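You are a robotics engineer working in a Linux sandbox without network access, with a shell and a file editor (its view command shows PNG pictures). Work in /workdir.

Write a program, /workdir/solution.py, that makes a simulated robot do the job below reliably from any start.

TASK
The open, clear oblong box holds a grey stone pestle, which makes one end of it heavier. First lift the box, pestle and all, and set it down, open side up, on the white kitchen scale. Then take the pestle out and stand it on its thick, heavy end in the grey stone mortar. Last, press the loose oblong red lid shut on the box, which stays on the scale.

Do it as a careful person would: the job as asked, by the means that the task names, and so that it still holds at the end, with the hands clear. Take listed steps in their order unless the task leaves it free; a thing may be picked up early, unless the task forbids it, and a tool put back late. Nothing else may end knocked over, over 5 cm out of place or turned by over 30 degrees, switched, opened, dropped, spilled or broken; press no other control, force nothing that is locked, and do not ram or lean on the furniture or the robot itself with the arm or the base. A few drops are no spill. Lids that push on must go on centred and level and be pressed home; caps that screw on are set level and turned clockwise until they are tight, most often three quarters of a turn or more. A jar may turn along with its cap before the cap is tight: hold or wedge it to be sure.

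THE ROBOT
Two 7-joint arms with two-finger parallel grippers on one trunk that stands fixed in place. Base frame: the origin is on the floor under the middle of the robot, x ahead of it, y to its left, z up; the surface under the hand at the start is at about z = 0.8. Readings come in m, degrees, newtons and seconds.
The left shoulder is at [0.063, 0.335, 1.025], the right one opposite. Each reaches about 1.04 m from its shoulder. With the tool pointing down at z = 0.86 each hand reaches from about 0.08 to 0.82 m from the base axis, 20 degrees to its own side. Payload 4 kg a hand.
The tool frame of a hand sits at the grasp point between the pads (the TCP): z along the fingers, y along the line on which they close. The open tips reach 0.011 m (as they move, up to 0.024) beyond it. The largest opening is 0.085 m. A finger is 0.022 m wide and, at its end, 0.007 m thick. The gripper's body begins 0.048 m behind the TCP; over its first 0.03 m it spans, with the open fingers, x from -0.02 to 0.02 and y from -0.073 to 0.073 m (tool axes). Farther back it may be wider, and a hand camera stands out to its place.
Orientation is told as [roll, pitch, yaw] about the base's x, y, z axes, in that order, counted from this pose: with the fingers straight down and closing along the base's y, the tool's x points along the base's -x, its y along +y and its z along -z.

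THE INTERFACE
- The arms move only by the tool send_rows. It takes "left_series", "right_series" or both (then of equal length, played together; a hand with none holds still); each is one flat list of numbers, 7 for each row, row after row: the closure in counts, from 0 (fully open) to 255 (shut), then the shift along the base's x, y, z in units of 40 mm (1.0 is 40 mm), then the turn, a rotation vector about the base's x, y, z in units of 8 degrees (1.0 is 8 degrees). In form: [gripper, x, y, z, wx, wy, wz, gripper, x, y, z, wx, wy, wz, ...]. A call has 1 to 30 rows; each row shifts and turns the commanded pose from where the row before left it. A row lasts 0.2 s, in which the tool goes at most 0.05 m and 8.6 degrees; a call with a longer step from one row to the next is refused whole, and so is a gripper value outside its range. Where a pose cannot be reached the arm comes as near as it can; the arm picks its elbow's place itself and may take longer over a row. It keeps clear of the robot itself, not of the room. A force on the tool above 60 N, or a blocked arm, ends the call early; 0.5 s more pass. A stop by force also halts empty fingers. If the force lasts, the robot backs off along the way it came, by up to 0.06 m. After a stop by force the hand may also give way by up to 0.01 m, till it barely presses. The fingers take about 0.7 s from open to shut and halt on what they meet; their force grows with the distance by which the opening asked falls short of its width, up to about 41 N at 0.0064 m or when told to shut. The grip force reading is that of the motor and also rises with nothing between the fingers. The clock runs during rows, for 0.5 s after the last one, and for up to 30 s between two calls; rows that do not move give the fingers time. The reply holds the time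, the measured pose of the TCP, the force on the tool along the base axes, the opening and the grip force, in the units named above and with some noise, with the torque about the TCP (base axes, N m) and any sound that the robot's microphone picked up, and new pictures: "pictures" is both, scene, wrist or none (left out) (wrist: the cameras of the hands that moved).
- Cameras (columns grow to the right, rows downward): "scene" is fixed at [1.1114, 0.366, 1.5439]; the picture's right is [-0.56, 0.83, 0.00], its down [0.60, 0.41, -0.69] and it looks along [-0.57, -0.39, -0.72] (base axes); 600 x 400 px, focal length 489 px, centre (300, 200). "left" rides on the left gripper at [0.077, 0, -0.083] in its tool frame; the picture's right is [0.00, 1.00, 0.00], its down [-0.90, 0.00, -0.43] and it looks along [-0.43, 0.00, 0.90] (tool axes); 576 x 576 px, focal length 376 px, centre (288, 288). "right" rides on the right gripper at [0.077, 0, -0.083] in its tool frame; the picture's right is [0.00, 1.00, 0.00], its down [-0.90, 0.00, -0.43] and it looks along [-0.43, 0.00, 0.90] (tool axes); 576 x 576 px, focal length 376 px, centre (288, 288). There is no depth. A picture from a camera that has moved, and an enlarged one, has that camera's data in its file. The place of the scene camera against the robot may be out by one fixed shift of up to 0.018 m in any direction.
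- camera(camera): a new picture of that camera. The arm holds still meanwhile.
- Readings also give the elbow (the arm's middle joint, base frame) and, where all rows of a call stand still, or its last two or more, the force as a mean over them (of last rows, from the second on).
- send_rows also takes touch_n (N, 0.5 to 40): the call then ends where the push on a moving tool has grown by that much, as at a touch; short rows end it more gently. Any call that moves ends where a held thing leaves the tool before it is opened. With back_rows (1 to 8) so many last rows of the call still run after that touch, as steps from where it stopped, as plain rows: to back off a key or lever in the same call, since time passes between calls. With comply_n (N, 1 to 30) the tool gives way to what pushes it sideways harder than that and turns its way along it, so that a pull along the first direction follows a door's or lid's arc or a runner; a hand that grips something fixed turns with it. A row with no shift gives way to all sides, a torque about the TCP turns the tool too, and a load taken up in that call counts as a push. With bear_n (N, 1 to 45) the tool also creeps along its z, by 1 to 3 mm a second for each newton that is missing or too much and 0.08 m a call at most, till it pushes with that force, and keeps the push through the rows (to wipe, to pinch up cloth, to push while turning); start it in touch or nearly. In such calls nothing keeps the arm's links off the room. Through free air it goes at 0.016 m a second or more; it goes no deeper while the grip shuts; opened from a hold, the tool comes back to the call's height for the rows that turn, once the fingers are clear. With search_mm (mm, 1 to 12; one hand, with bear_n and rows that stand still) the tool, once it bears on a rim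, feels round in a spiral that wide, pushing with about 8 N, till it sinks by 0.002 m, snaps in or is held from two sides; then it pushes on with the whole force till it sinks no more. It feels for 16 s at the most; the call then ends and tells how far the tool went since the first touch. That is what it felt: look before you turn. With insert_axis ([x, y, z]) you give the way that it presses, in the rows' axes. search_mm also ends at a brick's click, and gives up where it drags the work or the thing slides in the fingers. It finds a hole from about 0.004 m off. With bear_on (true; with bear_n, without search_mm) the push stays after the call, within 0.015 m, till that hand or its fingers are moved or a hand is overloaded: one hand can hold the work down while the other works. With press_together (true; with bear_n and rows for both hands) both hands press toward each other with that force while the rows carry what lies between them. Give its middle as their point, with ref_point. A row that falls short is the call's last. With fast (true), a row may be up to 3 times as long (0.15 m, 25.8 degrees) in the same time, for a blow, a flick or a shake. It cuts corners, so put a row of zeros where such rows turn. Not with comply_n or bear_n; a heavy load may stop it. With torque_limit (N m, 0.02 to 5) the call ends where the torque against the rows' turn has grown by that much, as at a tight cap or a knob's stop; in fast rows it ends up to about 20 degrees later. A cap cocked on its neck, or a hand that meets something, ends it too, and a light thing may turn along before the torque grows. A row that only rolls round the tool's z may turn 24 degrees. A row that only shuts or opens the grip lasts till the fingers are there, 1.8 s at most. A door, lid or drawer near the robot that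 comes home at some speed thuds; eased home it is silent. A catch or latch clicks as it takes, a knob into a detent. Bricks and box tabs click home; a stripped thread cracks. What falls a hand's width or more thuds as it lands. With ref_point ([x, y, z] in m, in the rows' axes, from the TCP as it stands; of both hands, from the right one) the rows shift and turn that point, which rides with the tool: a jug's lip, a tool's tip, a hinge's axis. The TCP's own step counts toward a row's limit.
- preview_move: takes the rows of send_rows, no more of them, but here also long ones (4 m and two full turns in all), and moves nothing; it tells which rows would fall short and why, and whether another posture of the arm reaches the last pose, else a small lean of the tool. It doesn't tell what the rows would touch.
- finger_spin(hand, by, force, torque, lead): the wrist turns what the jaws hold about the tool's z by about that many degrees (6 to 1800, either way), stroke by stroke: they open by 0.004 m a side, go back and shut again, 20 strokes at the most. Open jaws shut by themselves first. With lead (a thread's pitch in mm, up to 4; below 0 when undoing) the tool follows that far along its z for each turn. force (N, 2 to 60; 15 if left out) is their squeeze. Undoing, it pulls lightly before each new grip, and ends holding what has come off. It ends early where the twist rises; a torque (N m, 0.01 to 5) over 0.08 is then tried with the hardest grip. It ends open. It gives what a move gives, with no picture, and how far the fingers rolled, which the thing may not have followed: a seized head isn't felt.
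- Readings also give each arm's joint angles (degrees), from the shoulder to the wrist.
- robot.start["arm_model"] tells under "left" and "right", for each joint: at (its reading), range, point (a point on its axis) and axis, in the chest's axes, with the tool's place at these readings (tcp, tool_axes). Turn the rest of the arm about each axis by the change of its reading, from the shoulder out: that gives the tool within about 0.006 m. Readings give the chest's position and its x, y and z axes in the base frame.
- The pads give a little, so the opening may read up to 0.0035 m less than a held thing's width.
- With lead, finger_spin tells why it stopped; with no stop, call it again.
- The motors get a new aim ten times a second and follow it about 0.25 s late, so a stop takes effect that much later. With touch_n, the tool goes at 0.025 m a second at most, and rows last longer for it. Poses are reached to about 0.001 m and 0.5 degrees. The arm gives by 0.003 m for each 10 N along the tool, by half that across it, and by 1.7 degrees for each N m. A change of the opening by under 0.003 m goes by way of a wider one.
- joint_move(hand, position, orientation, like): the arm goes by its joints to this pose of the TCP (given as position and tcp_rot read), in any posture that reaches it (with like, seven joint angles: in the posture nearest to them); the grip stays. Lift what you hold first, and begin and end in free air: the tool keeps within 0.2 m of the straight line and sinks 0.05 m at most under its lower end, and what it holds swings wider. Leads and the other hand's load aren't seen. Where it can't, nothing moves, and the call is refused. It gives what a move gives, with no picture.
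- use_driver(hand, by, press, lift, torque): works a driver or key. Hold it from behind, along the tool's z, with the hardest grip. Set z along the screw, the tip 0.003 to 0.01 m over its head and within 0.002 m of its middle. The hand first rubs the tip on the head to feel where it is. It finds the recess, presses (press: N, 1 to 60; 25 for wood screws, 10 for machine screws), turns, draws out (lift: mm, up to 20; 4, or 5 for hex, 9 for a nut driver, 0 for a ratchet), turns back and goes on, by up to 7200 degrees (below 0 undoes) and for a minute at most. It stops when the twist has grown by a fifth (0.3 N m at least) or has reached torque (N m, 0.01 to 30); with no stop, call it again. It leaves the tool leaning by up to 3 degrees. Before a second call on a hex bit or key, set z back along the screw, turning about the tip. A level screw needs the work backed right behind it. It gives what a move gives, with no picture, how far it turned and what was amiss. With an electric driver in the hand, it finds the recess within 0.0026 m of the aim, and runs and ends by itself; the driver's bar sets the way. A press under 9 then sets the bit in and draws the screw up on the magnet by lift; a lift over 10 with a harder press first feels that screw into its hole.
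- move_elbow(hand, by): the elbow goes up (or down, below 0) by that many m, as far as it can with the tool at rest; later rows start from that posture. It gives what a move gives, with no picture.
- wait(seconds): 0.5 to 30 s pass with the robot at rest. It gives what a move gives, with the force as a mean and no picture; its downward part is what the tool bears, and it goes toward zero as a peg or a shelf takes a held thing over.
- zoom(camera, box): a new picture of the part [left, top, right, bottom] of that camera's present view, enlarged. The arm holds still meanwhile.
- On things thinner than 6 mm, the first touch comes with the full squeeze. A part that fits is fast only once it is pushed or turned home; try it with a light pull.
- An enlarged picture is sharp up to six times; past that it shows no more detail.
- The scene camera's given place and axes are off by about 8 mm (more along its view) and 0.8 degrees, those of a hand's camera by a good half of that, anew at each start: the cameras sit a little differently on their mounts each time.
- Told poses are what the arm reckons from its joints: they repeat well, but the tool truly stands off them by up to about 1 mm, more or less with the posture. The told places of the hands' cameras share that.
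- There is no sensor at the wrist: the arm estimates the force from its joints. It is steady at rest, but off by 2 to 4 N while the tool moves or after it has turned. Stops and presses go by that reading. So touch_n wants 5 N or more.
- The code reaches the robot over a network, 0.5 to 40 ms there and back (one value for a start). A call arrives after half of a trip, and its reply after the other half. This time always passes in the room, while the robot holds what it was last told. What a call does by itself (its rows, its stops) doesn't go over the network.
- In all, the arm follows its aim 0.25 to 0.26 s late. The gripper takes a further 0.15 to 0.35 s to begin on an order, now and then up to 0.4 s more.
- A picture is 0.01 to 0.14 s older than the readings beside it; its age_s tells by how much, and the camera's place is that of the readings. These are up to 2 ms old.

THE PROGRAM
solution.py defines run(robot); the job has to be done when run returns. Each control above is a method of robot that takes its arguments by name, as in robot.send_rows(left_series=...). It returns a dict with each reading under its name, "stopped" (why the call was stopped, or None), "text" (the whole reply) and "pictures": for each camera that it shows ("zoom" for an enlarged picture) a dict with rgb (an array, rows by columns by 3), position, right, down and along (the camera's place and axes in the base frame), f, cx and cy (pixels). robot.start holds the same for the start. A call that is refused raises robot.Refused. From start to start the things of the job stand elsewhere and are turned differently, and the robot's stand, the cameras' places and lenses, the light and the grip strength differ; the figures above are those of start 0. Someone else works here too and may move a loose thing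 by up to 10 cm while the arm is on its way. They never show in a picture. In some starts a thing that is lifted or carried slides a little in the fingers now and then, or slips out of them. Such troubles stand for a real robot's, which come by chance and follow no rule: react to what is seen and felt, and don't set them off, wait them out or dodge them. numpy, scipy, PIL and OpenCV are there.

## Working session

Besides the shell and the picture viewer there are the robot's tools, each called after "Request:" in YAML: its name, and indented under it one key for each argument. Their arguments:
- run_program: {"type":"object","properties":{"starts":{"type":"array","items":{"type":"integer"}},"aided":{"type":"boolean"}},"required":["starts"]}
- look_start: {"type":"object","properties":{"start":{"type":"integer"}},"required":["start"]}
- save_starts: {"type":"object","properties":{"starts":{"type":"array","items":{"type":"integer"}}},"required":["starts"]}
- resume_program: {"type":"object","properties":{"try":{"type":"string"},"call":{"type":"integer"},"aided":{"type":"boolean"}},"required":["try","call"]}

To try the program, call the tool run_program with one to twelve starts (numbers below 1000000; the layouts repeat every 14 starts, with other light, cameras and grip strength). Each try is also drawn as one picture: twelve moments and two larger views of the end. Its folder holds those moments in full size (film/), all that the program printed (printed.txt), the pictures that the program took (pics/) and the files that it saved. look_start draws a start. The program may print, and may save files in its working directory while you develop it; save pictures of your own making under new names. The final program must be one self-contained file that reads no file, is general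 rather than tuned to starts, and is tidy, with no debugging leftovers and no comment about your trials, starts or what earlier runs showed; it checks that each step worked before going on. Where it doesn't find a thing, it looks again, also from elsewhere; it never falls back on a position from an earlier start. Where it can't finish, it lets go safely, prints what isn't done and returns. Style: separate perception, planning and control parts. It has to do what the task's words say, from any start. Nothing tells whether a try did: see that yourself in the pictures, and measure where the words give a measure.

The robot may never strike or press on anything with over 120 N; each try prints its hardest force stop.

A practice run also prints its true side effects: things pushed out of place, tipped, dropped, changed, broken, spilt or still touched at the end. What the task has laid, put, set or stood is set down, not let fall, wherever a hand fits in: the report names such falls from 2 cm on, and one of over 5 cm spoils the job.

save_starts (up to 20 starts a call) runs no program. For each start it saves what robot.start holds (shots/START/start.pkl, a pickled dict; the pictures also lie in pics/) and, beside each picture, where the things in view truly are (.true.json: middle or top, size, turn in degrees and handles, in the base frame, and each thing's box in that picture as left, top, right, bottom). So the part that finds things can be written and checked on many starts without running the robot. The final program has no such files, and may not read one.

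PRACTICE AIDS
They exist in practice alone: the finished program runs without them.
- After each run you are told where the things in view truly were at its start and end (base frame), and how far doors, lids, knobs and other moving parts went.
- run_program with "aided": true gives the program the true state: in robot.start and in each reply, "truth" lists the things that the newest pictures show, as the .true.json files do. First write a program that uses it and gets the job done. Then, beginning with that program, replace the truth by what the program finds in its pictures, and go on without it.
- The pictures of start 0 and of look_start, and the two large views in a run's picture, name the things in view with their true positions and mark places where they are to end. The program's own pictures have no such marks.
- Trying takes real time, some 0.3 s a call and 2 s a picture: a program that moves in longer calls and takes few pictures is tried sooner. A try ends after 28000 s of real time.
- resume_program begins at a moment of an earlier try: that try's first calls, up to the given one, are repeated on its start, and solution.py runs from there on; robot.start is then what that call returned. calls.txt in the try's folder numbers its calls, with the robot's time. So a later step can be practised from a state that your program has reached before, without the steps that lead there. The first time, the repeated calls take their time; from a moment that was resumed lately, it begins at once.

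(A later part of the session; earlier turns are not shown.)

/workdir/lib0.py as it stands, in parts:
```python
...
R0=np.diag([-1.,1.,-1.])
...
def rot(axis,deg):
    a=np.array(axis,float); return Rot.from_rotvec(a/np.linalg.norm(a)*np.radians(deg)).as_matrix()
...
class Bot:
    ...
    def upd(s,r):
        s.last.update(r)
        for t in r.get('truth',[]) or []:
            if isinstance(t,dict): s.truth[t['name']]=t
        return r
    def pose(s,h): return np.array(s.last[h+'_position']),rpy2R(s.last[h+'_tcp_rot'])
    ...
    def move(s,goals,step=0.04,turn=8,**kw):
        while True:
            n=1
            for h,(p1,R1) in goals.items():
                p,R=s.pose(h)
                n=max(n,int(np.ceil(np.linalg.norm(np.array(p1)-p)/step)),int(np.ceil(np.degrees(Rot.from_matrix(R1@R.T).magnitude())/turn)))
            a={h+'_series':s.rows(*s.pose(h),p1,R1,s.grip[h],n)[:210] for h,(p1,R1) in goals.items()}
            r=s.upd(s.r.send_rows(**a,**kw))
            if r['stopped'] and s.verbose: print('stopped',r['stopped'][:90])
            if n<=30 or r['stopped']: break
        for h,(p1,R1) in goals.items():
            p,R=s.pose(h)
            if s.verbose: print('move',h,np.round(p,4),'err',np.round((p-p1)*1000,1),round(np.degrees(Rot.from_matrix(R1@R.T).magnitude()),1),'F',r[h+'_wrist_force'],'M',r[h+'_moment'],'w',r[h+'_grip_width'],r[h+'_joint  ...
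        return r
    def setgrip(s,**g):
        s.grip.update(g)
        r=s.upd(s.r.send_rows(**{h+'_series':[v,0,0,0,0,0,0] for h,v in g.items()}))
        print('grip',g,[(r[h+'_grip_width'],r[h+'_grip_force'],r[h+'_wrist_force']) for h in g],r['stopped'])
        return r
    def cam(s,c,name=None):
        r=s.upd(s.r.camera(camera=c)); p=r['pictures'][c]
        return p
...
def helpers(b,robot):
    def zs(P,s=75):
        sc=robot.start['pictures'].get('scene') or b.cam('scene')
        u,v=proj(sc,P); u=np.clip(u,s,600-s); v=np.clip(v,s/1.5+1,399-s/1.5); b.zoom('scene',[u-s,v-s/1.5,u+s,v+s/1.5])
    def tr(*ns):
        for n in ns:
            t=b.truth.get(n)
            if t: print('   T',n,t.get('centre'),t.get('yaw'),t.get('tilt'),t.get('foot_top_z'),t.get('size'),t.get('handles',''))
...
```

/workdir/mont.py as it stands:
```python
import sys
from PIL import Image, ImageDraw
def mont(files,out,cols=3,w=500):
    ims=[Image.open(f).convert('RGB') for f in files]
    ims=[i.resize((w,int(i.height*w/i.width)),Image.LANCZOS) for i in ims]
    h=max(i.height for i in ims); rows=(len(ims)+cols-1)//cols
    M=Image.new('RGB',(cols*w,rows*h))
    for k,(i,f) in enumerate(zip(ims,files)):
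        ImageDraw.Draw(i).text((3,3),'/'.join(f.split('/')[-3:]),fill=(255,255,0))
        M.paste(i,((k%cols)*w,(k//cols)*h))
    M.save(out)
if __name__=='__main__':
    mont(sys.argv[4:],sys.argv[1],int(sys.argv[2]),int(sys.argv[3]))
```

Request:
resume_program:
  try: "008_start11"
  call: 52
  aided: true

```text
start 11: the program ran to its end; ended at 91 s after 36 calls; force stops 0; side effects: none; picture: runs/009_start11/film.png
truly, at the start (base frame, m): food box middle [0.398, 0.616, 0.83], turned -94.0 degrees; kitchen scale pan top [0.458, 0.38, 0.818], turned -90.0 degrees; pestle middle [0.399, 0.615, 0.843], turned -85.0 degrees; tongs middle [0.426, 0.165, 0.815], turned 2.0 degrees; kitchen scale middle [0.44, 0.38, 0.809], turned -90.0 degrees; kitchen scale tare button middle [0.354, 0.325, 0.819], slid to -0.0 (shut 0.0, open 0.002); lid middle [0.57, 0.6, 0.818], turned -90.0 degrees; bean tub lid middle [0.72, 0.385, 0.897], turned -90.0 degrees; soup spoon middle [0.615, 0.24, 0.809], turned -86.0 degrees; bean tub middle [0.72, 0.385, 0.85], turned -90.0 degrees
truly, at the end (base frame, m): food box middle [0.486, 0.382, 0.848], turned -88.0 degrees; kitchen scale pan top [0.458, 0.38, 0.818], turned -90.0 degrees; pestle middle [0.838, 0.596, 0.899], turned 11.0 degrees; lid middle [0.491, 0.39, 0.907], turned -87.0 degrees; kitchen scale middle [0.44, 0.38, 0.809], turned -90.0 degrees; kitchen scale tare button middle [0.354, 0.325, 0.819], slid to -0.0 (shut 0.0, open 0.002); tongs middle [0.426, 0.165, 0.815], turned 2.0 degrees; bean tub lid middle [0.72, 0.385, 0.897], turned -90.0 degrees; soup spoon middle [0.615, 0.24, 0.809], turned -86.0 degrees; bean tub middle [0.72, 0.385, 0.85], turned -90.0 degrees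; steel mixing bowl middle [0.78, 0.2, 0.845], turned -90.0 degrees; starch tub lid middle [0.87, 0.4, 0.897], turned -90.0 degrees; starch tub middle [0.87, 0.4, 0.85], turned -90.0 degrees
truly, parts that move: kitchen scale tare button slides from 0 (shut) to 2 (open) mm: -0 at the start, -0 to -0 on the way, -0 at the end
4, 1.0, -0.4] M [-0.07, -0.02, -0.08] w 0.0 [35.2, 32.5, 62.7, 108.7, -34.0, 59.3, -49.8]
['time: 86.5', "left joints allow a turn about the tool's z of: [330.0, -90.0]", "stopped in row 6 (left hand): the force on the tool changed by as much as was asked; the commanded pose now lies on the row's line, as far along as the tool got"]
['stopped', 'text', 'time', "left joints allow a turn about the tool's z of", 'stopped in row 6 (left hand)', 'truth', 'pictures']
   T lid [0.491, 0.39, 0.908] -86.0 56 [0.849, 0.966] [0.17, 0.098, 0.017] 
   T food box [0.486, 0.382, 0.848] -88.0 0 [0.818, 0.879] [0.162, 0.09, 0.061] 
stopped stopped in row 4 (left hand): the force on the tool changed by as much as was asked; the c
move left [0.4617 0.3795 0.9052] err [ 0.7  0.5 20.2] 0.3 F [0.9, 0.7, 2.9] M [-0.06, 0.07, -0.04] w 0.0 [35.1, 32.9, 62.6, 108.3, -33.7, 59.8, -50.2]
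['time: 87.9', "left joints allow a turn about the tool's z of: [330.0, -90.0]", "stopped in row 4 (left hand): the force on the tool changed by as much as was asked; the commanded pose now lies on the row's line, as far along as the tool got"]
['stopped', 'text', 'time', "left joints allow a turn about the tool's z of", 'stopped in row 4 (left hand)', 'truth', 'pictures']
   T lid [0.491, 0.39, 0.907] -87.0 56 [0.848, 0.966] [0.17, 0.098, 0.017] 
   T food box [0.486, 0.382, 0.848] -88.0 0 [0.818, 0.879] [0.162, 0.09, 0.061] 
stopped stopped in row 5 (left hand): the force on the tool changed by as much as was asked; the c
move left [0.4617 0.3794 0.9052] err [ 0.7  0.4 20.2] 0.4 F [-1.5, -0.7, 2.3] M [0.14, -0.12, -0.03] w 0.0 [35.0, 32.6, 62.4, 108.5, -33.8, 59.4, -49.9]
['time: 89.4', "left joints allow a turn about the tool's z of: [330.0, -90.0]", "stopped in row 5 (left hand): the force on the tool changed by as much as was asked; the commanded pose now lies on the row's line, as far along as the tool got"]
['stopped', 'text', 'time', "left joints allow a turn about the tool's z of", 'stopped in row 5 (left hand)', 'truth', 'pictures']
   T lid [0.491, 0.39, 0.907] -87.0 56 [0.848, 0.967] [0.17, 0.098, 0.017] 
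   T food box [0.486, 0.382, 0.848] -88.0 0 [0.818, 0.879] [0.162, 0.09, 0.061] 
move left [0.4602 0.379  0.9702] err [-0.8  0.   0.2] 0.4 F [-1.4, 0.3, 0.1] M [-0.02, -0.09, 0.01] w 0.0 [38.7, 27.5, 66.8, 101.8, -26.8, 69.1, -56.4]
   T lid [0.491, 0.39, 0.907] -87.0 56 [0.848, 0.967] [0.17, 0.098, 0.017] 
   T food box [0.486, 0.382, 0.848] -88.0 0 [0.818, 0.879] [0.162, 0.09, 0.061]
```

```bash
cd /workdir; head -34 runs/009_start11/printed.txt | cut -c1-190; cat runs/009_start11/calls.txt | tail -38 | head -24| tr '\n' ';'; ls runs/009_start11/pics/*.png | tail -22 | tr '\n' ' '; python3 mont.py tmp/a.png 3 450 $(ls runs/009_start11/pics/*.png | grep -v scene | tail -14 | head -9)
```

```text
move left [0.7054 0.5681 1.0422] err [-0.4  0.4  0.3] 0.4 F [0.1, 0.6, -1.6] M [0.09, -0.1, -0.22] w 0.0279 [9.0, 36.8, 48.0, 115.4, -148.4, 47.8, 135.9]
[[0.72, 0.55, 1.05], [0.74, 0.5, 1.05], [0.75, 0.46, 1.05], [0.74, 0.42, 1.05], [0.72, 0.4, 1.04], [0.69, 0.4, 1.03], [0.66, 0.42, 1.02], [0.62, 0.45, 1.02], [0.59, 0.5, 1.02], [0.55, 0.56, 
follow 30 [-0.6  0.5 -0.5] 0.3 [-2.9, 39.5, 59.2, 63.4, -33.4, 92.9, -37.0] None dt 6.6 F [0.6, -0.1, -2.3] M [0.16, -0.06, 0.09] w 0.0279
move left [0.5264 0.5996 0.88  ] err [ 0.4 -0.4  0. ] 0.5 F [1.4, 2.2, -1.7] M [-0.25, 0.25, 0.08] w 0.0279 [-1.0, 49.0, 55.6, 81.8, -40.8, 71.0, -29.4]
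move left [0.5257 0.5999 0.8475] err [-0.3 -0.1  0. ] 0.2 F [1.9, 0.1, -2.6] M [0.1, 0.31, 0.16] w 0.0279 [-1.7, 50.8, 53.5, 84.8, -43.0, 66.3, -27.3]
grip {'left': 255} [(0.0121, 25.4, [2.3, -0.1, -2.6])] None
move left [0.5259 0.6001 0.9506] err [-0.1  0.1  0.6] 0.2 F [1.0, 0.0, -4.2] M [0.06, 0.22, 0.1] w 0.0121 [-0.6, 44.2, 58.2, 76.4, -37.2, 79.1, -32.1]
   T lid [0.569, 0.6, 0.921] -90.0 0 [0.913, 0.93] [0.17, 0.098, 0.017] 
   T food box [0.461, 0.379, 0.848] -88.0 0 [0.818, 0.879] [0.162, 0.09, 0.061] 
stopped stopped in row 7 (left hand): the held thing left the tool; the commanded pose is now the 
move left [0.4185 0.3778 0.95  ] err [0.5 0.3 0. ] 0.7 F [1.5, -0.2, -3.6] M [0.16, 0.16, 0.03] w 0.0 [45.1, 24.6, 72.0, 111.6, -26.1, 62.7, -53.6]
   T lid [0.484, 0.391, 0.888] -86.0 16 [0.858, 0.918] [0.17, 0.098, 0.017] 
   T food box [0.461, 0.379, 0.848] -88.0 0 [0.818, 0.879] [0.162, 0.09, 0.061] 
move left [0.4173 0.3773 0.9309] err [-0.7 -0.2 -1.1] 0.4 F [1.0, 0.3, -2.1] M [0.1, 0.05, 0.16] w 0.0 [42.6, 26.4, 69.8, 113.3, -28.5, 60.6, -51.8]
   T lid [0.484, 0.391, 0.888] -86.0 16 [0.858, 0.918] [0.17, 0.098, 0.017] 
   T food box [0.461, 0.379, 0.848] -88.0 0 [0.818, 0.879] [0.162, 0.09, 0.061] 
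stopped stopped in row 17 (left hand): the force on the tool changed by as much as was asked; the 
move left [0.4175 0.3771 0.9023] err [-0.5 -0.4  7.3] 0.5 F [0.0, 0.8, 0.5] M [-0.17, 0.11, 0.0] w 0.0 [39.5, 28.7, 66.4, 116.3, -32.5, 56.1, -48.7]
 the tool's z of: [340.0, -90.0]
chest position: [-0.0001, 0.0001, 1.0249]
chest axes: [[1.0, 0.0, 0.0], [0.0, 1.0, 0.0], [0.0, 0.0, 1.0]]
stopped in row 17 (left hand): the force on the tool changed by as much as was asked; the commanded pose now lies on the row's line, as far along as the tool got
   T lid [0.484, 0.391, 0.888] -86.0 16 [0.858, 0.918] [0.17, 0.098, 0.017] 
   T food box [0.461, 0.379, 0.848] -88.0 0 [0.818, 0.879] [0.162, 0.09, 0.061] 
grip {'left': 170} [(0.0279, 0.2, [0.4, 0.4, 0.6])] None
move left [0.418  0.3773 0.9406] err [-0.  -0.2  0.6] 0.5 F [-1.5, 1.2, -1.9] M [-0.11, -0.14, -0.12] w 0.0279 [43.8, 24.7, 70.4, 113.0, -27.1, 60.6, -53.1]
   T lid [0.496, 0.391, 0.888] -86.0 16 [0.858, 0.918] [0.17, 0.098, 0.017] 
   T food box [0.471, 0.379, 0.848] -89.0 0 [0.818, 0.879] [0.162, 0.09, 0.061] 
grip {'left': 255} [(0.0, 21.6, [-1.7, 1.1, 0.2])] None
move left [0.4611 0.3793 0.9395] err [ 0.1  0.3 -0.5] 0.2 F [-0.3, -1.3, -0.4] M [0.08, 0.01, 0.07] w 0.0 [37.3, 30.2, 65.8, 105.1, -30.6, 65.0, -52.6]
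stopped stopped in row 19 (left hand): the force on the tool changed by as much as was asked; the 
move left [0.4608 0.3792 0.9088] err [-0.2  0.2 23.8] 0.2 F [-0.9, 1.3, 2.2] M [-0.14, -0.01, -0.03] w 0.0 [35.3, 32.5, 63.0, 108.1, -33.6, 60.5, -50.1]
['time: 84.8', "left joints allow a turn about the tool's z of: [330.0, -90.0]", "stopped in row 19 (left hand): the force on the tool changed by as much as was asked; the commanded pose now
['stopped', 'text', 'time', "left joints allow a turn about the tool's z of", 'stopped in row 19 (left hand)', 'truth', 'pictures']
51 55.9 s camera;52 55.9 s zoom;53 57.0 s send_rows;54 63.6 s send_rows;55 65.1 s send_rows;56 66.4 s send_rows;57 67.5 s send_rows;58 69.2 s send_rows;59 69.2 s camera;60 71.4 s send_rows;61 71.4 s camera;62 72.2 s send_rows;63 72.2 s camera;64 72.2 s camera;65 72.2 s zoom;66 76.1 s send_rows;67 76.1 s camera;68 76.1 s camera;69 76.1 s zoom;70 77.2 s send_rows;71 78.1 s send_rows;72 78.1 s camera;73 78.2 s camera;74 78.2 s zoom;runs/009_start11/pics/065_zoom.png runs/009_start11/pics/074_left.png runs/009_start11/pics/076_left.png runs/009_start11/pics/078_left.png runs/009_start11/pics/079_scene.png runs/009_start11/pics/080_zoom.png runs/009_start11/pics/082_left.png runs/009_start11/pics/083_scene.png runs/009_start11/pics/084_zoom.png runs/009_start11/pics/087_left.png runs/009_start11/pics/088_scene.png runs/009_start11/pics/089_zoom.png runs/009_start11/pics/094_left.png runs/009_start11/pics/096_left.png runs/009_start11/pics/098_left.png runs/009_start11/pics/100_left.png runs/009_start11/pics/103_left.png runs/009_start11/pics/104_scene.png runs/009_start11/pics/105_zoom.png 
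```

View /workdir/tmp/a.png

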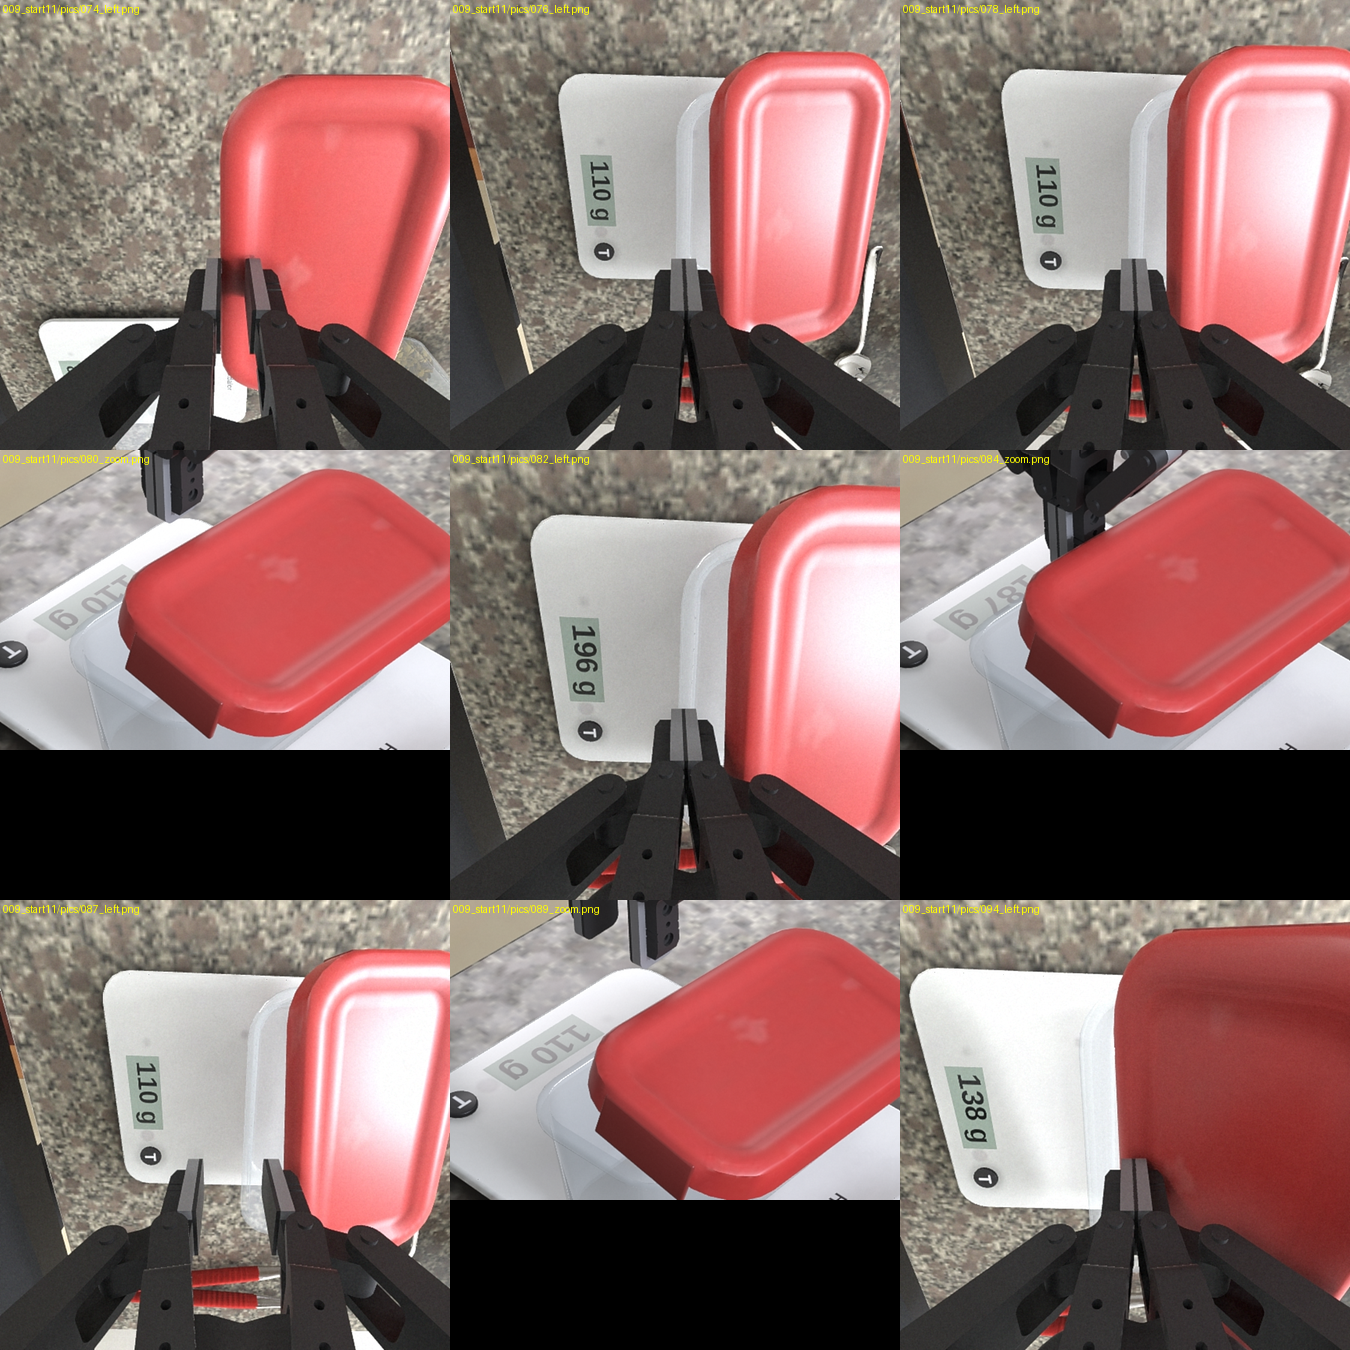

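```bash
cd /workdir; cat > body.py <<'EOF'
def run(robot):
    b=Bot(robot); zs,tr=helpers(b,robot)
    b.grip['left']=255
    R=rot(Z,-88)@R0; n=rot(Z,-88)@[0,1,0]; d=rot(Z,-88)@[1,0,0]
    c=np.array([0.461,0.379,0]); g=c-0.043*n-0.000*d
    p0,_=b.pose('left')
    for s in (0.25,0.5,0.75,1):
        r=b.move({'left':(p0+(g+0.95*Z-p0)*s,R)},step=0.015)
        b.cam('left'); tr('lid')
        if r['stopped']: return
    b.move({'left':(g+0.932*Z,R)},step=0.01)
    b.cam('left'); tr('lid','food box'); zs(c+0.87*Z,50)
    def odd(r): print([l for l in r['text'].split('\n') if not l.startswith(('left','right','chest','stopped','time'))])
    r=b.move({'left':(g+0.895*Z,R)},step=0.002,touch_n=6); odd(r)
    b.cam('left'); tr('lid','food box'); zs(c+0.87*Z,50)
    b.setgrip(left=170)
    b.move({'left':(g+0.94*Z,R)},step=0.02)
    b.cam('left'); tr('lid','food box'); zs(c+0.87*Z,50)
    b.setgrip(left=255)
    b.move({'left':(c+0.94*Z,R)},step=0.02)
    for f in (10,20,30,40):
        r=b.move({'left':(c+0.885*Z,R)},step=0.002,touch_n=f); odd(r)
        b.cam('left'); tr('lid','food box')
        p,_=b.pose('left'); b.move({'left':(p+0.015*Z,R)})
    b.move({'left':(c+0.97*Z,R)},step=0.02)
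    b.cam('left'); tr('lid','food box'); zs(c+0.87*Z,50)
EOF
sed -i "s/,r\[h+'_joint angles'\])$/)/; s/print('stopped',r\['stopped'\]\[:90\])/print('stopped',r['stopped'][11:70])/" lib0.py
cat lib0.py kin.py st11.py body.py > solution.py
```

```text
(no output)
```

Request:
resume_program:
  try: "009_start11"
  call: 59
  aided: true

```text
start 11: the program ran to its end; ended at 70 s after 2 calls; force stops 0; side effects: none; picture: runs/010_start11/film.png
truly, at the start (base frame, m): food box middle [0.398, 0.616, 0.83], turned -94.0 degrees; kitchen scale pan top [0.458, 0.38, 0.818], turned -90.0 degrees; pestle middle [0.399, 0.615, 0.843], turned -85.0 degrees; tongs middle [0.426, 0.165, 0.815], turned 2.0 degrees; kitchen scale middle [0.44, 0.38, 0.809], turned -90.0 degrees; kitchen scale tare button middle [0.354, 0.325, 0.819], slid to -0.0 (shut 0.0, open 0.002); lid middle [0.57, 0.6, 0.818], turned -90.0 degrees; bean tub lid middle [0.72, 0.385, 0.897], turned -90.0 degrees; soup spoon middle [0.615, 0.24, 0.809], turned -86.0 degrees; bean tub middle [0.72, 0.385, 0.85], turned -90.0 degrees
truly, at the end (base frame, m): food box middle [0.461, 0.379, 0.848], turned -88.0 degrees; pestle middle [0.838, 0.596, 0.899], turned 11.0 degrees; lid middle [0.548, 0.609, 0.818], turned -88.0 degrees; glass paste bowl middle [0.521, 0.834, 0.832], turned -90.0 degrees; kitchen scale middle [0.44, 0.38, 0.809], turned -90.0 degrees; bean tub lid middle [0.72, 0.385, 0.897], turned -90.0 degrees; bean paste lump middle [0.522, 0.862, 0.811]; bean tub middle [0.72, 0.385, 0.85], turned -90.0 degrees; mortar middle [0.838, 0.596, 0.845], turned 176.0 degrees; tongs middle [0.426, 0.165, 0.815], turned 2.0 degrees; kitchen scale tare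 button middle [0.354, 0.325, 0.819], slid to -0.0 (shut 0.0, open 0.002); starch tub lid middle [0.87, 0.4, 0.897], turned -90.0 degrees; starch tub middle [0.87, 0.4, 0.85], turned -90.0 degrees; soup spoon middle [0.615, 0.24, 0.809], turned -86.0 degrees
truly, parts that move: kitchen scale tare button slides from 0 (shut) to 2 (open) mm: -0 at the start, -0 to -0 on the way, -0 at the end
stopped row 1 (left hand): the held thing left the tool; the comman
move left [0.5265 0.5992 0.9518] err [27.4 55.   1. ] 2.0 F [0.8, -0.9, -3.1] M [0.23, 0.15, 0.13] w 0.0
   T lid [0.548, 0.609, 0.818] -88.0 0 [0.81, 0.827] [0.17, 0.098, 0.017]
```

```bash
cd /workdir; cat > body.py <<'EOF'
def run(robot):
    b=Bot(robot); zs,tr=helpers(b,robot); b.verbose=False
    b.setgrip(left=170)
    def lid():
        b.cam('left'); t=b.truth['lid']; return np.array(t['centre']),t['yaw'],t['tilt']
    b.move({'left':(np.array([0.526,0.60,0.92]),rot(Z,-90)@R0)})
    for z,g,side in [(0.8475,255,'long'),(0.8465,255,'long'),(0.8455,255,'long'),(0.844,255,'long'),(0.8485,255,'long'),(0.8465,228,'long'),(0.8465,255,'short'),(0.845,255,'short')]:
        c,yaw,tilt=lid()
        if tilt>3: print('tilted'); return
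        yaw=(yaw+180)%180-180
        d=rot(Z,yaw)@[1,0,0]; n=rot(Z,yaw)@[0,1,0]
        if side=='long': R=rot(Z,yaw)@R0; q=c-0.040*n
        else: R=rot(Z,yaw+90)@R0; q=c+0.076*d
        q[2]=0
        b.move({'left':(q+0.88*Z,R)}); b.move({'left':(q+z*Z,R)},step=0.01); b.move({'left':(q+z*Z,R)})
        p0,_=b.pose('left'); f0=b.last['left_wrist_force']
        b.setgrip(left=g)
        out=[]
        def note():
            c,yaw,tilt=lid(); p,Rt=b.pose('left'); out.append((np.round(Rt.T@(c-p)*1000,1).tolist(),tilt,b.last['left_grip_width']))
        note()
        b.move({'left':(q+0.87*Z,R)},step=0.01); note()
        ok=True
        for i in range(3):
            rows=[]
            for k in range(4):
                for v in ([0,1,0],[0,-1,0],[0.5,0,0.5],[-0.5,0,-0.5]): rows+=[g]+v+[0,0,0]
            r=b.upd(robot.send_rows(left_series=rows))
            if not r['stopped']: r=b.upd(robot.wait(seconds=5))
            note()
            if r['stopped'] or b.last['left_grip_width']<0.003: ok=False; break
        print(z,g,side,'z0',p0[2],f0,ok,out)
        if ok: b.move({'left':(q+0.8485*Z,R)},step=0.01)
        b.setgrip(left=170)
        b.move({'left':(q+0.92*Z,R)})
EOF
sed -i "s/        print('grip',g/        if s.verbose: print('grip',g/" lib0.py
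cat lib0.py kin.py st11.py body.py > solution.py
```

```text
(no output)
```

Request:
run_program:
  starts: [11]
  aided: true

```text
start 11: the program ran to its end; ended at 191 s after 127 calls; force stops 0; side effects: none; picture: runs/011_start11/film.png
truly, at the start (base frame, m): food box middle [0.398, 0.616, 0.83], turned -94.0 degrees; kitchen scale pan top [0.458, 0.38, 0.818], turned -90.0 degrees; pestle middle [0.399, 0.615, 0.843], turned -85.0 degrees; tongs middle [0.426, 0.165, 0.815], turned 2.0 degrees; kitchen scale middle [0.44, 0.38, 0.809], turned -90.0 degrees; kitchen scale tare button middle [0.354, 0.325, 0.819], slid to -0.0 (shut 0.0, open 0.002); lid middle [0.57, 0.6, 0.818], turned -90.0 degrees; bean tub lid middle [0.72, 0.385, 0.897], turned -90.0 degrees; soup spoon middle [0.615, 0.24, 0.809], turned -86.0 degrees; bean tub middle [0.72, 0.385, 0.85], turned -90.0 degrees
truly, at the end (base frame, m): food box middle [0.398, 0.616, 0.83], turned -94.0 degrees; kitchen scale pan top [0.458, 0.38, 0.818], turned -90.0 degrees; pestle middle [0.399, 0.615, 0.843], turned -85.0 degrees; lid middle [0.602, 0.628, 0.818], turned -85.0 degrees; bean tub lid middle [0.72, 0.385, 0.897], turned -90.0 degrees; bean tub middle [0.72, 0.385, 0.85], turned -90.0 degrees; mortar middle [0.838, 0.596, 0.845], turned 176.0 degrees; kitchen scale middle [0.44, 0.38, 0.809], turned -90.0 degrees; starch tub lid middle [0.87, 0.4, 0.897], turned -90.0 degrees; starch tub middle [0.87, 0.4, 0.85], turned -90.0 degrees; glass paste bowl middle [0.521, 0.834, 0.832], turned -90.0 degrees; tongs middle [0.426, 0.165, 0.815], turned 2.0 degrees; kitchen scale tare button middle [0.354, 0.325, 0.819], slid to -0.0 (shut 0.0,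 open 0.002); soup spoon middle [0.615, 0.24, 0.809], turned -86.0 degrees; bean paste lump middle [0.522, 0.862, 0.811]; steel mixing bowl middle [0.78, 0.2, 0.845], turned -90.0 degrees
truly, parts that move: kitchen scale tare button slides from 0 (shut) to 2 (open) mm: -0 at the start, -0 to -0 on the way, -0 at the end
0.8475 255 long z0 0.8482 [-1.8, -0.2, 1.1] True [([-0.1, 43.3, 29.9], 0, 0.0121), ([0.3, 42.8, 29.3], 0, 0.0121), ([0.3, 42.8, 29.0], 1, 0.0121), ([0.2, 42.3, 30.5], 1, 0.0121), ([0.3, 43.0, 31.1], 1, 0.0121)]
0.8465 255 long z0 0.8464 [-2.3, 2.0, 2.3] False [([-0.1, 39.6, 22.5], 15, 0.0), ([1.1, 43.0, 51.5], 0, 0.0), ([1.3, 42.6, 52.2], 0, 0.0)]
0.8455 255 long z0 0.846 [-2.4, -0.3, 5.5] False [([-0.4, 35.4, 17.9], 22, 0.0), ([0.2, 44.0, 52.7], 0, 0.0), ([-0.6, 44.0, 52.1], 0, 0.0)]
0.844 255 long z0 0.8456 [-2.2, -0.2, 9.3] False [([-0.7, 42.8, 28.0], 1, 0.0121), ([-1.0, 43.3, 28.8], 0, 0.0121), ([-7.2, 55.0, 47.7], 0, 0.0)]
0.8485 255 long z0 0.8482 [-1.7, 1.8, 0.2] False [([-0.4, 43.0, 30.7], 0, 0.0121), ([0.1, 43.4, 30.9], 1, 0.0121), ([-22.8, 41.2, 54.1], 0, 0.0)]
0.8465 228 long z0 0.8463 [-1.4, 0.4, 1.4] True [([0.1, 40.2, 24.6], 10, 0.0099), ([0.6, 42.9, 52.0], 0, 0.0099), ([1.2, 43.4, 51.7], 0, 0.0099), ([1.1, 42.8, 51.7], 0, 0.0099), ([1.3, 43.1, 51.7], 0, 0.0099)]
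0.8465 255 short z0 0.8465 [-1.2, 0.3, -0.9] True [([0.7, 78.8, 29.6], 0, 0.0121), ([0.7, 77.9, 28.9], 0, 0.0121), ([0.7, 78.0, 29.0], 1, 0.0121), ([0.1, 77.7, 29.1], 1, 0.0121), ([0.1, 77.8, 29.0], 1, 0.0121)]
0.845 255 short z0 0.8462 [-0.4, -1.5, 5.1] False [([1.2, 78.3, 28.9], 0, 0.0121), ([1.2, 78.7, 28.9], 1, 0.0121), ([0.8, 78.0, 28.6], 1, 0.0121), ([15.6, 86.1, 67.0], 0, 0.0)]
```

```bash
cd /workdir; cat > body.py <<'EOF'
def run(robot):
    b=Bot(robot); zs,tr=helpers(b,robot); b.verbose=False
    b.setgrip(left=170)
    def lid():
        b.cam('left'); t=b.truth['lid']; return np.array(t['centre']),t['yaw'],t['tilt']
    b.move({'left':(np.array([0.526,0.60,0.92]),rot(Z,-90)@R0)})
    for z,g,side in [(0.8465,214,'short'),(0.8465,219,'short'),(0.8465,225,'short'),(0.8465,255,'short'),(0.8475,214,'long'),(0.8475,219,'long'),(0.8475,225,'long'),(0.8475,255,'long')]:
        c,yaw,tilt=lid()
        if tilt>3: print('tilted'); return
        yaw=(yaw+180)%180-180
        d=rot(Z,yaw)@[1,0,0]; n=rot(Z,yaw)@[0,1,0]
        if side=='long': R=rot(Z,yaw)@R0; q=c-0.041*n
        else: R=rot(Z,yaw+90)@R0; q=c+0.076*d
        q[2]=0
        b.move({'left':(q+0.88*Z,R)}); b.move({'left':(q+z*Z,R)},step=0.01); b.move({'left':(q+z*Z,R)})
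        p0,_=b.pose('left'); f0=b.last['left_wrist_force']
        b.setgrip(left=g)
        out=[]
        def note():
            c,yaw,tilt=lid(); p,Rt=b.pose('left'); out.append((np.round(Rt.T@(c-p)*1000,1).tolist(),tilt))
        w=(b.last['left_grip_width'],b.last['left_grip_force'])
        b.move({'left':(q+0.87*Z,R)},step=0.01); note()
        ok=True
        for i in range(5):
            rows=[]
            for k in range(7):
                for v in ([0,1,0],[0,-1,0],[0.5,0,0.5],[-0.5,0,-0.5]): rows+=[g]+v+[0,0,0]
            r=b.upd(robot.send_rows(left_series=rows))
            if r['stopped']: ok=False; print('  ',i,r['stopped'][:60]); break
        note()
        print(z,g,side,'z0',p0[2],w,ok,out)
        b.move({'left':(q+0.8485*Z,R)},step=0.01,touch_n=6)
        b.setgrip(left=170)
        b.move({'left':(q+0.92*Z,R)})
EOF
cat lib0.py kin.py st11.py body.py > solution.py
```

```text
(no output)
```

Request:
run_program:
  starts: [11,25,39]
  aided: true

```text
start 11: the program ran to its end; ended at 215 s after 114 calls; force stops 0; side effects: none; picture: runs/012_start11/film.png
truly, at the start (base frame, m): food box middle [0.398, 0.616, 0.83], turned -94.0 degrees; kitchen scale pan top [0.458, 0.38, 0.818], turned -90.0 degrees; pestle middle [0.399, 0.615, 0.843], turned -85.0 degrees; tongs middle [0.426, 0.165, 0.815], turned 2.0 degrees; kitchen scale middle [0.44, 0.38, 0.809], turned -90.0 degrees; kitchen scale tare button middle [0.354, 0.325, 0.819], slid to -0.0 (shut 0.0, open 0.002); lid middle [0.57, 0.6, 0.818], turned -90.0 degrees; bean tub lid middle [0.72, 0.385, 0.897], turned -90.0 degrees; soup spoon middle [0.615, 0.24, 0.809], turned -86.0 degrees; bean tub middle [0.72, 0.385, 0.85], turned -90.0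 degrees
truly, at the end (base frame, m): food box middle [0.398, 0.616, 0.83], turned -94.0 degrees; kitchen scale pan top [0.458, 0.38, 0.818], turned -90.0 degrees; pestle middle [0.399, 0.615, 0.843], turned -85.0 degrees; lid middle [0.59, 0.636, 0.818], turned -91.0 degrees; glass paste bowl middle [0.521, 0.834, 0.832], turned -90.0 degrees; bean paste lump middle [0.522, 0.862, 0.811]; kitchen scale middle [0.44, 0.38, 0.809], turned -90.0 degrees; bean tub lid middle [0.72, 0.385, 0.897], turned -90.0 degrees; mortar middle [0.838, 0.596, 0.845], turned 176.0 degrees; bean tub middle [0.72, 0.385, 0.85], turned -90.0 degrees; tongs middle [0.426, 0.165, 0.815], turned 2.0 degrees; kitchen scale tare button middle [0.354, 0.325, 0.819], slid to -0.0 (shut 0.0, open 0.002); glass oil bowl middle [0.711, 0.991, 0.832], turned -90.0 degrees; untied leaf parcel middle [0.464, 1.026, 0.81]; starch tub lid middle [0.87, 0.4, 0.897], turned -90.0 degrees; starch tub middle [0.87, 0.4, 0.85], turned -90.0 degrees
truly, parts that move: kitchen scale tare button slides from 0 (shut) to 2 (open) mm: -0 at the start, -0 to -0 on the way, -0 at the end
0.8465 214 short z0 0.8465 (0.0141, 0.4) True [([1.1, 78.3, 52.2], 0), ([1.6, 78.0, 52.7], 0)]
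0.8465 219 short z0 0.8472 (0.0121, 0.1) True [([-0.8, 77.6, 52.5], 0), ([0.1, 77.6, 52.7], 0)]
   0 stopped in row 10 (left hand): the held thing left the tool;
0.8465 225 short z0 0.8467 (0.0121, 3.9) False [([0.7, 78.6, 28.5], 1), ([-4.1, 64.0, 50.6], 0)]
   0 stopped in row 8 (left hand): the held thing left the tool; 
0.8465 255 short z0 0.8467 (0.0121, 25.5) False [([-0.3, 78.3, 29.1], 1), ([5.1, 89.1, 51.8], 0)]
0.8475 214 long z0 0.8472 (0.0141, 0.1) True [([-0.4, 41.9, 52.3], 0), ([0.1, 41.7, 52.8], 0)]
0.8475 219 long z0 0.8479 (0.0121, 0.2) True [([-0.1, 43.5, 51.8], 0), ([-0.0, 42.8, 52.6], 0)]
   0 stopped in row 17 (left hand): the held thing left the tool;
0.8475 225 long z0 0.848 (0.0121, 4.7) False [([-1.4, 43.2, 29.1], 1), ([-11.2, 27.5, 67.2], 0)]
   0 stopped in row 2 (left hand): the held thing left the tool; 
0.8475 255 long z0 0.8474 (0.0121, 25.8) False [([-0.5, 39.0, 52.6], 0), ([-19.1, 38.9, 50.9], 0)]

start 25: the program ran to its end; ended at 273 s after 121 calls; force stops 0; side effects: none; picture: runs/012_start25/film.png
truly, at the start (base frame, m): food box middle [0.398, 0.616, 0.83], turned -94.0 degrees; kitchen scale pan top [0.458, 0.38, 0.818], turned -90.0 degrees; pestle middle [0.399, 0.615, 0.843], turned -85.0 degrees; mortar top [0.838, 0.596, 0.824], turned 176.0 degrees; tongs middle [0.426, 0.165, 0.815], turned 2.0 degrees; kitchen scale middle [0.44, 0.38, 0.809], turned -90.0 degrees; kitchen scale tare button middle [0.354, 0.325, 0.819], slid to -0.0 (shut 0.0, open 0.002); lid middle [0.57, 0.6, 0.818], turned -90.0 degrees; bean tub lid middle [0.72, 0.385, 0.897], turned -90.0 degrees; soup spoon middle [0.615, 0.24, 0.809], turned -86.0 degrees; bean tub middle [0.72, 0.385, 0.85], turned -90.0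 degrees
truly, at the end (base frame, m): food box middle [0.398, 0.616, 0.83], turned -94.0 degrees; kitchen scale pan top [0.458, 0.38, 0.818], turned -90.0 degrees; pestle middle [0.399, 0.615, 0.843], turned -85.0 degrees; mortar top [0.838, 0.596, 0.824], turned 176.0 degrees; lid middle [0.63, 0.653, 0.818], turned -86.0 degrees; glass paste bowl middle [0.521, 0.834, 0.832], turned -90.0 degrees; bean paste lump middle [0.556, 0.845, 0.812]; bean paste lump middle [0.522, 0.862, 0.811]; mortar middle [0.838, 0.596, 0.845], turned 176.0 degrees; tongs middle [0.426, 0.165, 0.815], turned 2.0 degrees; bean tub lid middle [0.72, 0.385, 0.897], turned -90.0 degrees; bean tub middle [0.72, 0.385, 0.85], turned -90.0 degrees; kitchen scale middle [0.44, 0.38, 0.809], turned -90.0 degrees; starch tub lid middle [0.87, 0.4, 0.897], turned -90.0 degrees; starch tub middle [0.87, 0.4, 0.85], turned -90.0 degrees; soup spoon middle [0.615, 0.24, 0.809], turned -86.0 degrees
truly, parts that move: kitchen scale tare button slides from 0 (shut) to 2 (open) mm: -0 at the start, -0 to -0 on the way, -0 at the end
0.8465 214 short z0 0.8466 (0.0141, 0.1) True [([0.8, 78.2, 52.1], 0), ([0.5, 78.3, 52.0], 0)]
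0.8465 219 short z0 0.8468 (0.0122, 0.3) True [([-0.7, 78.3, 51.8], 0), ([-0.6, 78.1, 51.6], 0)]
   1 stopped in row 25 (left hand): the held thing left the tool;
0.8465 225 short z0 0.8467 (0.0122, 7.4) False [([1.0, 79.1, 28.4], 0), ([-5.2, 79.5, 60.8], 0)]
   2 stopped in row 25 (left hand): the held thing left the tool;
0.8465 255 short z0 0.847 (0.0122, 44.7) False [([0.3, 78.4, 29.0], 0), ([-6.6, 98.8, 61.9], 0)]
0.8475 214 long z0 0.8475 (0.0141, 0.1) True [([1.4, 42.2, 52.1], 0), ([1.4, 42.2, 51.6], 0)]
0.8475 219 long z0 0.8477 (0.0122, 0.2) True [([-0.6, 41.5, 52.2], 0), ([-0.9, 41.2, 53.4], 0)]
   0 stopped in row 28 (left hand): the held thing left the tool;
0.8475 225 long z0 0.8472 (0.0122, 7.1) False [([-0.1, 42.4, 28.7], 0), ([-5.9, 30.9, 69.4], 0)]
0.8475 255 long z0 0.8486 (0.0, 36.0) True [([0.6, 45.4, 51.6], 0), ([0.7, 45.1, 51.4], 0)]

start 39: the program ran to its end; ended at 235 s after 115 calls; force stops 0; side effects: none; picture: runs/012_start39/film.png
truly, at the start (base frame, m): food box middle [0.398, 0.616, 0.83], turned -94.0 degrees; kitchen scale pan top [0.458, 0.38, 0.818], turned -90.0 degrees; pestle middle [0.399, 0.615, 0.843], turned -85.0 degrees; mortar top [0.838, 0.596, 0.824], turned 176.0 degrees; tongs middle [0.426, 0.165, 0.815], turned 2.0 degrees; kitchen scale middle [0.44, 0.38, 0.809], turned -90.0 degrees; kitchen scale tare button middle [0.354, 0.325, 0.819], slid to -0.0 (shut 0.0, open 0.002); lid middle [0.57, 0.6, 0.818], turned -90.0 degrees; bean tub lid middle [0.72, 0.385, 0.897], turned -90.0 degrees; soup spoon middle [0.615, 0.24, 0.809], turned -86.0 degrees; bean tub middle [0.72, 0.385, 0.85], turned -90.0 degrees
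truly, at the end (base frame, m): food box middle [0.398, 0.616, 0.83], turned -94.0 degrees; kitchen scale pan top [0.458, 0.38, 0.818], turned -90.0 degrees; pestle middle [0.399, 0.615, 0.843], turned -85.0 degrees; mortar top [0.838, 0.596, 0.824], turned 176.0 degrees; lid middle [0.635, 0.707, 0.818], turned -91.0 degrees; glass paste bowl middle [0.515, 0.847, 0.832], turned -88.0 degrees; bean paste lump middle [0.549, 0.859, 0.812]; bean paste lump middle [0.515, 0.875, 0.811]; tongs middle [0.426, 0.165, 0.815], turned 2.0 degrees; mortar middle [0.838, 0.596, 0.845], turned 176.0 degrees; bean tub lid middle [0.72, 0.385, 0.897], turned -90.0 degrees; bean tub middle [0.72, 0.385, 0.85], turned -90.0 degrees; kitchen scale tare button middle [0.354, 0.325, 0.819], slid to -0.0 (shut 0.0, open 0.002); untied leaf parcel middle [0.463, 0.983, 0.811]; kitchen scale middle [0.44, 0.38, 0.809], turned -90.0 degrees; glass oil bowl middle [0.711, 0.991, 0.832], turned -90.0 degrees
truly, parts that move: kitchen scale tare button slides from 0 (shut) to 2 (open) mm: -0 at the start, -0 to -0 on the way, -0 at the end
0.8465 214 short z0 0.8466 (0.0141, 0.0) True [([-0.1, 79.5, 51.9], 0), ([0.2, 78.7, 51.2], 0)]
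0.8465 219 short z0 0.8475 (0.0122, 0.1) True [([0.2, 79.2, 51.7], 0), ([0.5, 79.3, 51.6], 0)]
   0 stopped in row 24 (left hand): the held thing left the tool;
0.8465 225 short z0 0.8466 (0.0122, 4.6) False [([0.1, 79.8, 30.0], 0), ([8.8, 112.4, 52.5], 0)]
   1 stopped in row 17 (left hand): the held thing left the tool;
0.8465 255 short z0 0.8468 (0.0122, 26.3) False [([0.2, 79.0, 29.3], 1), ([-10.1, 93.2, 59.9], 0)]
0.8475 214 long z0 0.848 (0.0141, 0.0) True [([0.4, 41.5, 51.9], 0), ([0.0, 40.7, 52.0], 0)]
0.8475 219 long z0 0.8473 (0.0122, 0.2) True [([-0.2, 43.2, 52.9], 0), ([-0.2, 42.8, 52.9], 0)]
   0 stopped in row 28 (left hand): the held thing left the tool;
0.8475 225 long z0 0.8473 (0.0122, 5.3) False [([1.4, 42.9, 28.4], 0), ([5.0, 41.7, 62.9], 0)]
   0 stopped in row 28 (left hand): the held thing left the tool;
0.8475 255 long z0 0.8477 (0.0122, 26.6) False [([-1.5, 42.3, 30.0], 1), ([24.0, 55.1, 53.2], 0)]
```

```bash
cd /workdir
cat > body.py <<'EOF'
def run(robot):
    b=Bot(robot); zs,tr=helpers(b,robot); b.verbose=False
    def rel(n):
        b.cam('left'); t=b.truth[n]; p,Rt=b.pose('left'); return np.round(Rt.T@(np.array(t['centre'])-p)*1000).tolist(),t['tilt'],b.last['left_grip_width']
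    def shake(g,amp):
        rows=[]
        for k in range(7):
            for v in ([0,1,0],[0,-1,0],[0.5,0,0.5],[-0.5,0,-0.5]): rows+=[g]+[amp*x for x in v]+[0,0,0]
        return b.upd(robot.send_rows(left_series=rows))
    b.setgrip(left=170)
    R=rot(Z,-90)@R0; q=np.array([0.529,0.60,0])
    b.move({'left':(q+0.92*Z,R)}); b.move({'left':(q+0.86*Z,R)}); b.move({'left':(q+0.8472*Z,R)},step=0.005)
    b.setgrip(left=255); print(b.last['left_grip_force'])
    b.move({'left':(q+0.865*Z,R)},step=0.005); print('lid',rel('lid'))
    r=b.upd(robot.wait(seconds=30)); print('lid waited',rel('lid'))
    for i in range(5):
        rows=[]
        for s in np.diff(-np.cos(np.linspace(0,2*np.pi,31))): rows+=[255,0,-s*1.0,0,0,0,0]
        r=b.upd(robot.send_rows(left_series=rows))
        print('lid gentle',rel('lid'),(r['stopped'] or '')[:20])
        if r['stopped']: break
    b.setgrip(left=140)
    b.move({'left':(q+0.96*Z,R)})
    c=np.array([0.399,0.615,0.843]); R=rot(Z,-85)@rot([0,1,0],-18)@R0
    b.move({'left':(c+0.1*Z,R)}); b.move({'left':(c+0.008*Z,R)},step=0.01,touch_n=8)
    b.setgrip(left=255)
    b.move({'left':(c+0.1*Z,R)},step=0.01); print('pestle',rel('pestle'))
    for i in range(5):
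        r=shake(255,1); print('pestle',rel('pestle'),(r['stopped'] or '')[:20])
EOF
cat lib0.py kin.py st11.py body.py > solution.py
```

```text
(no output)
```

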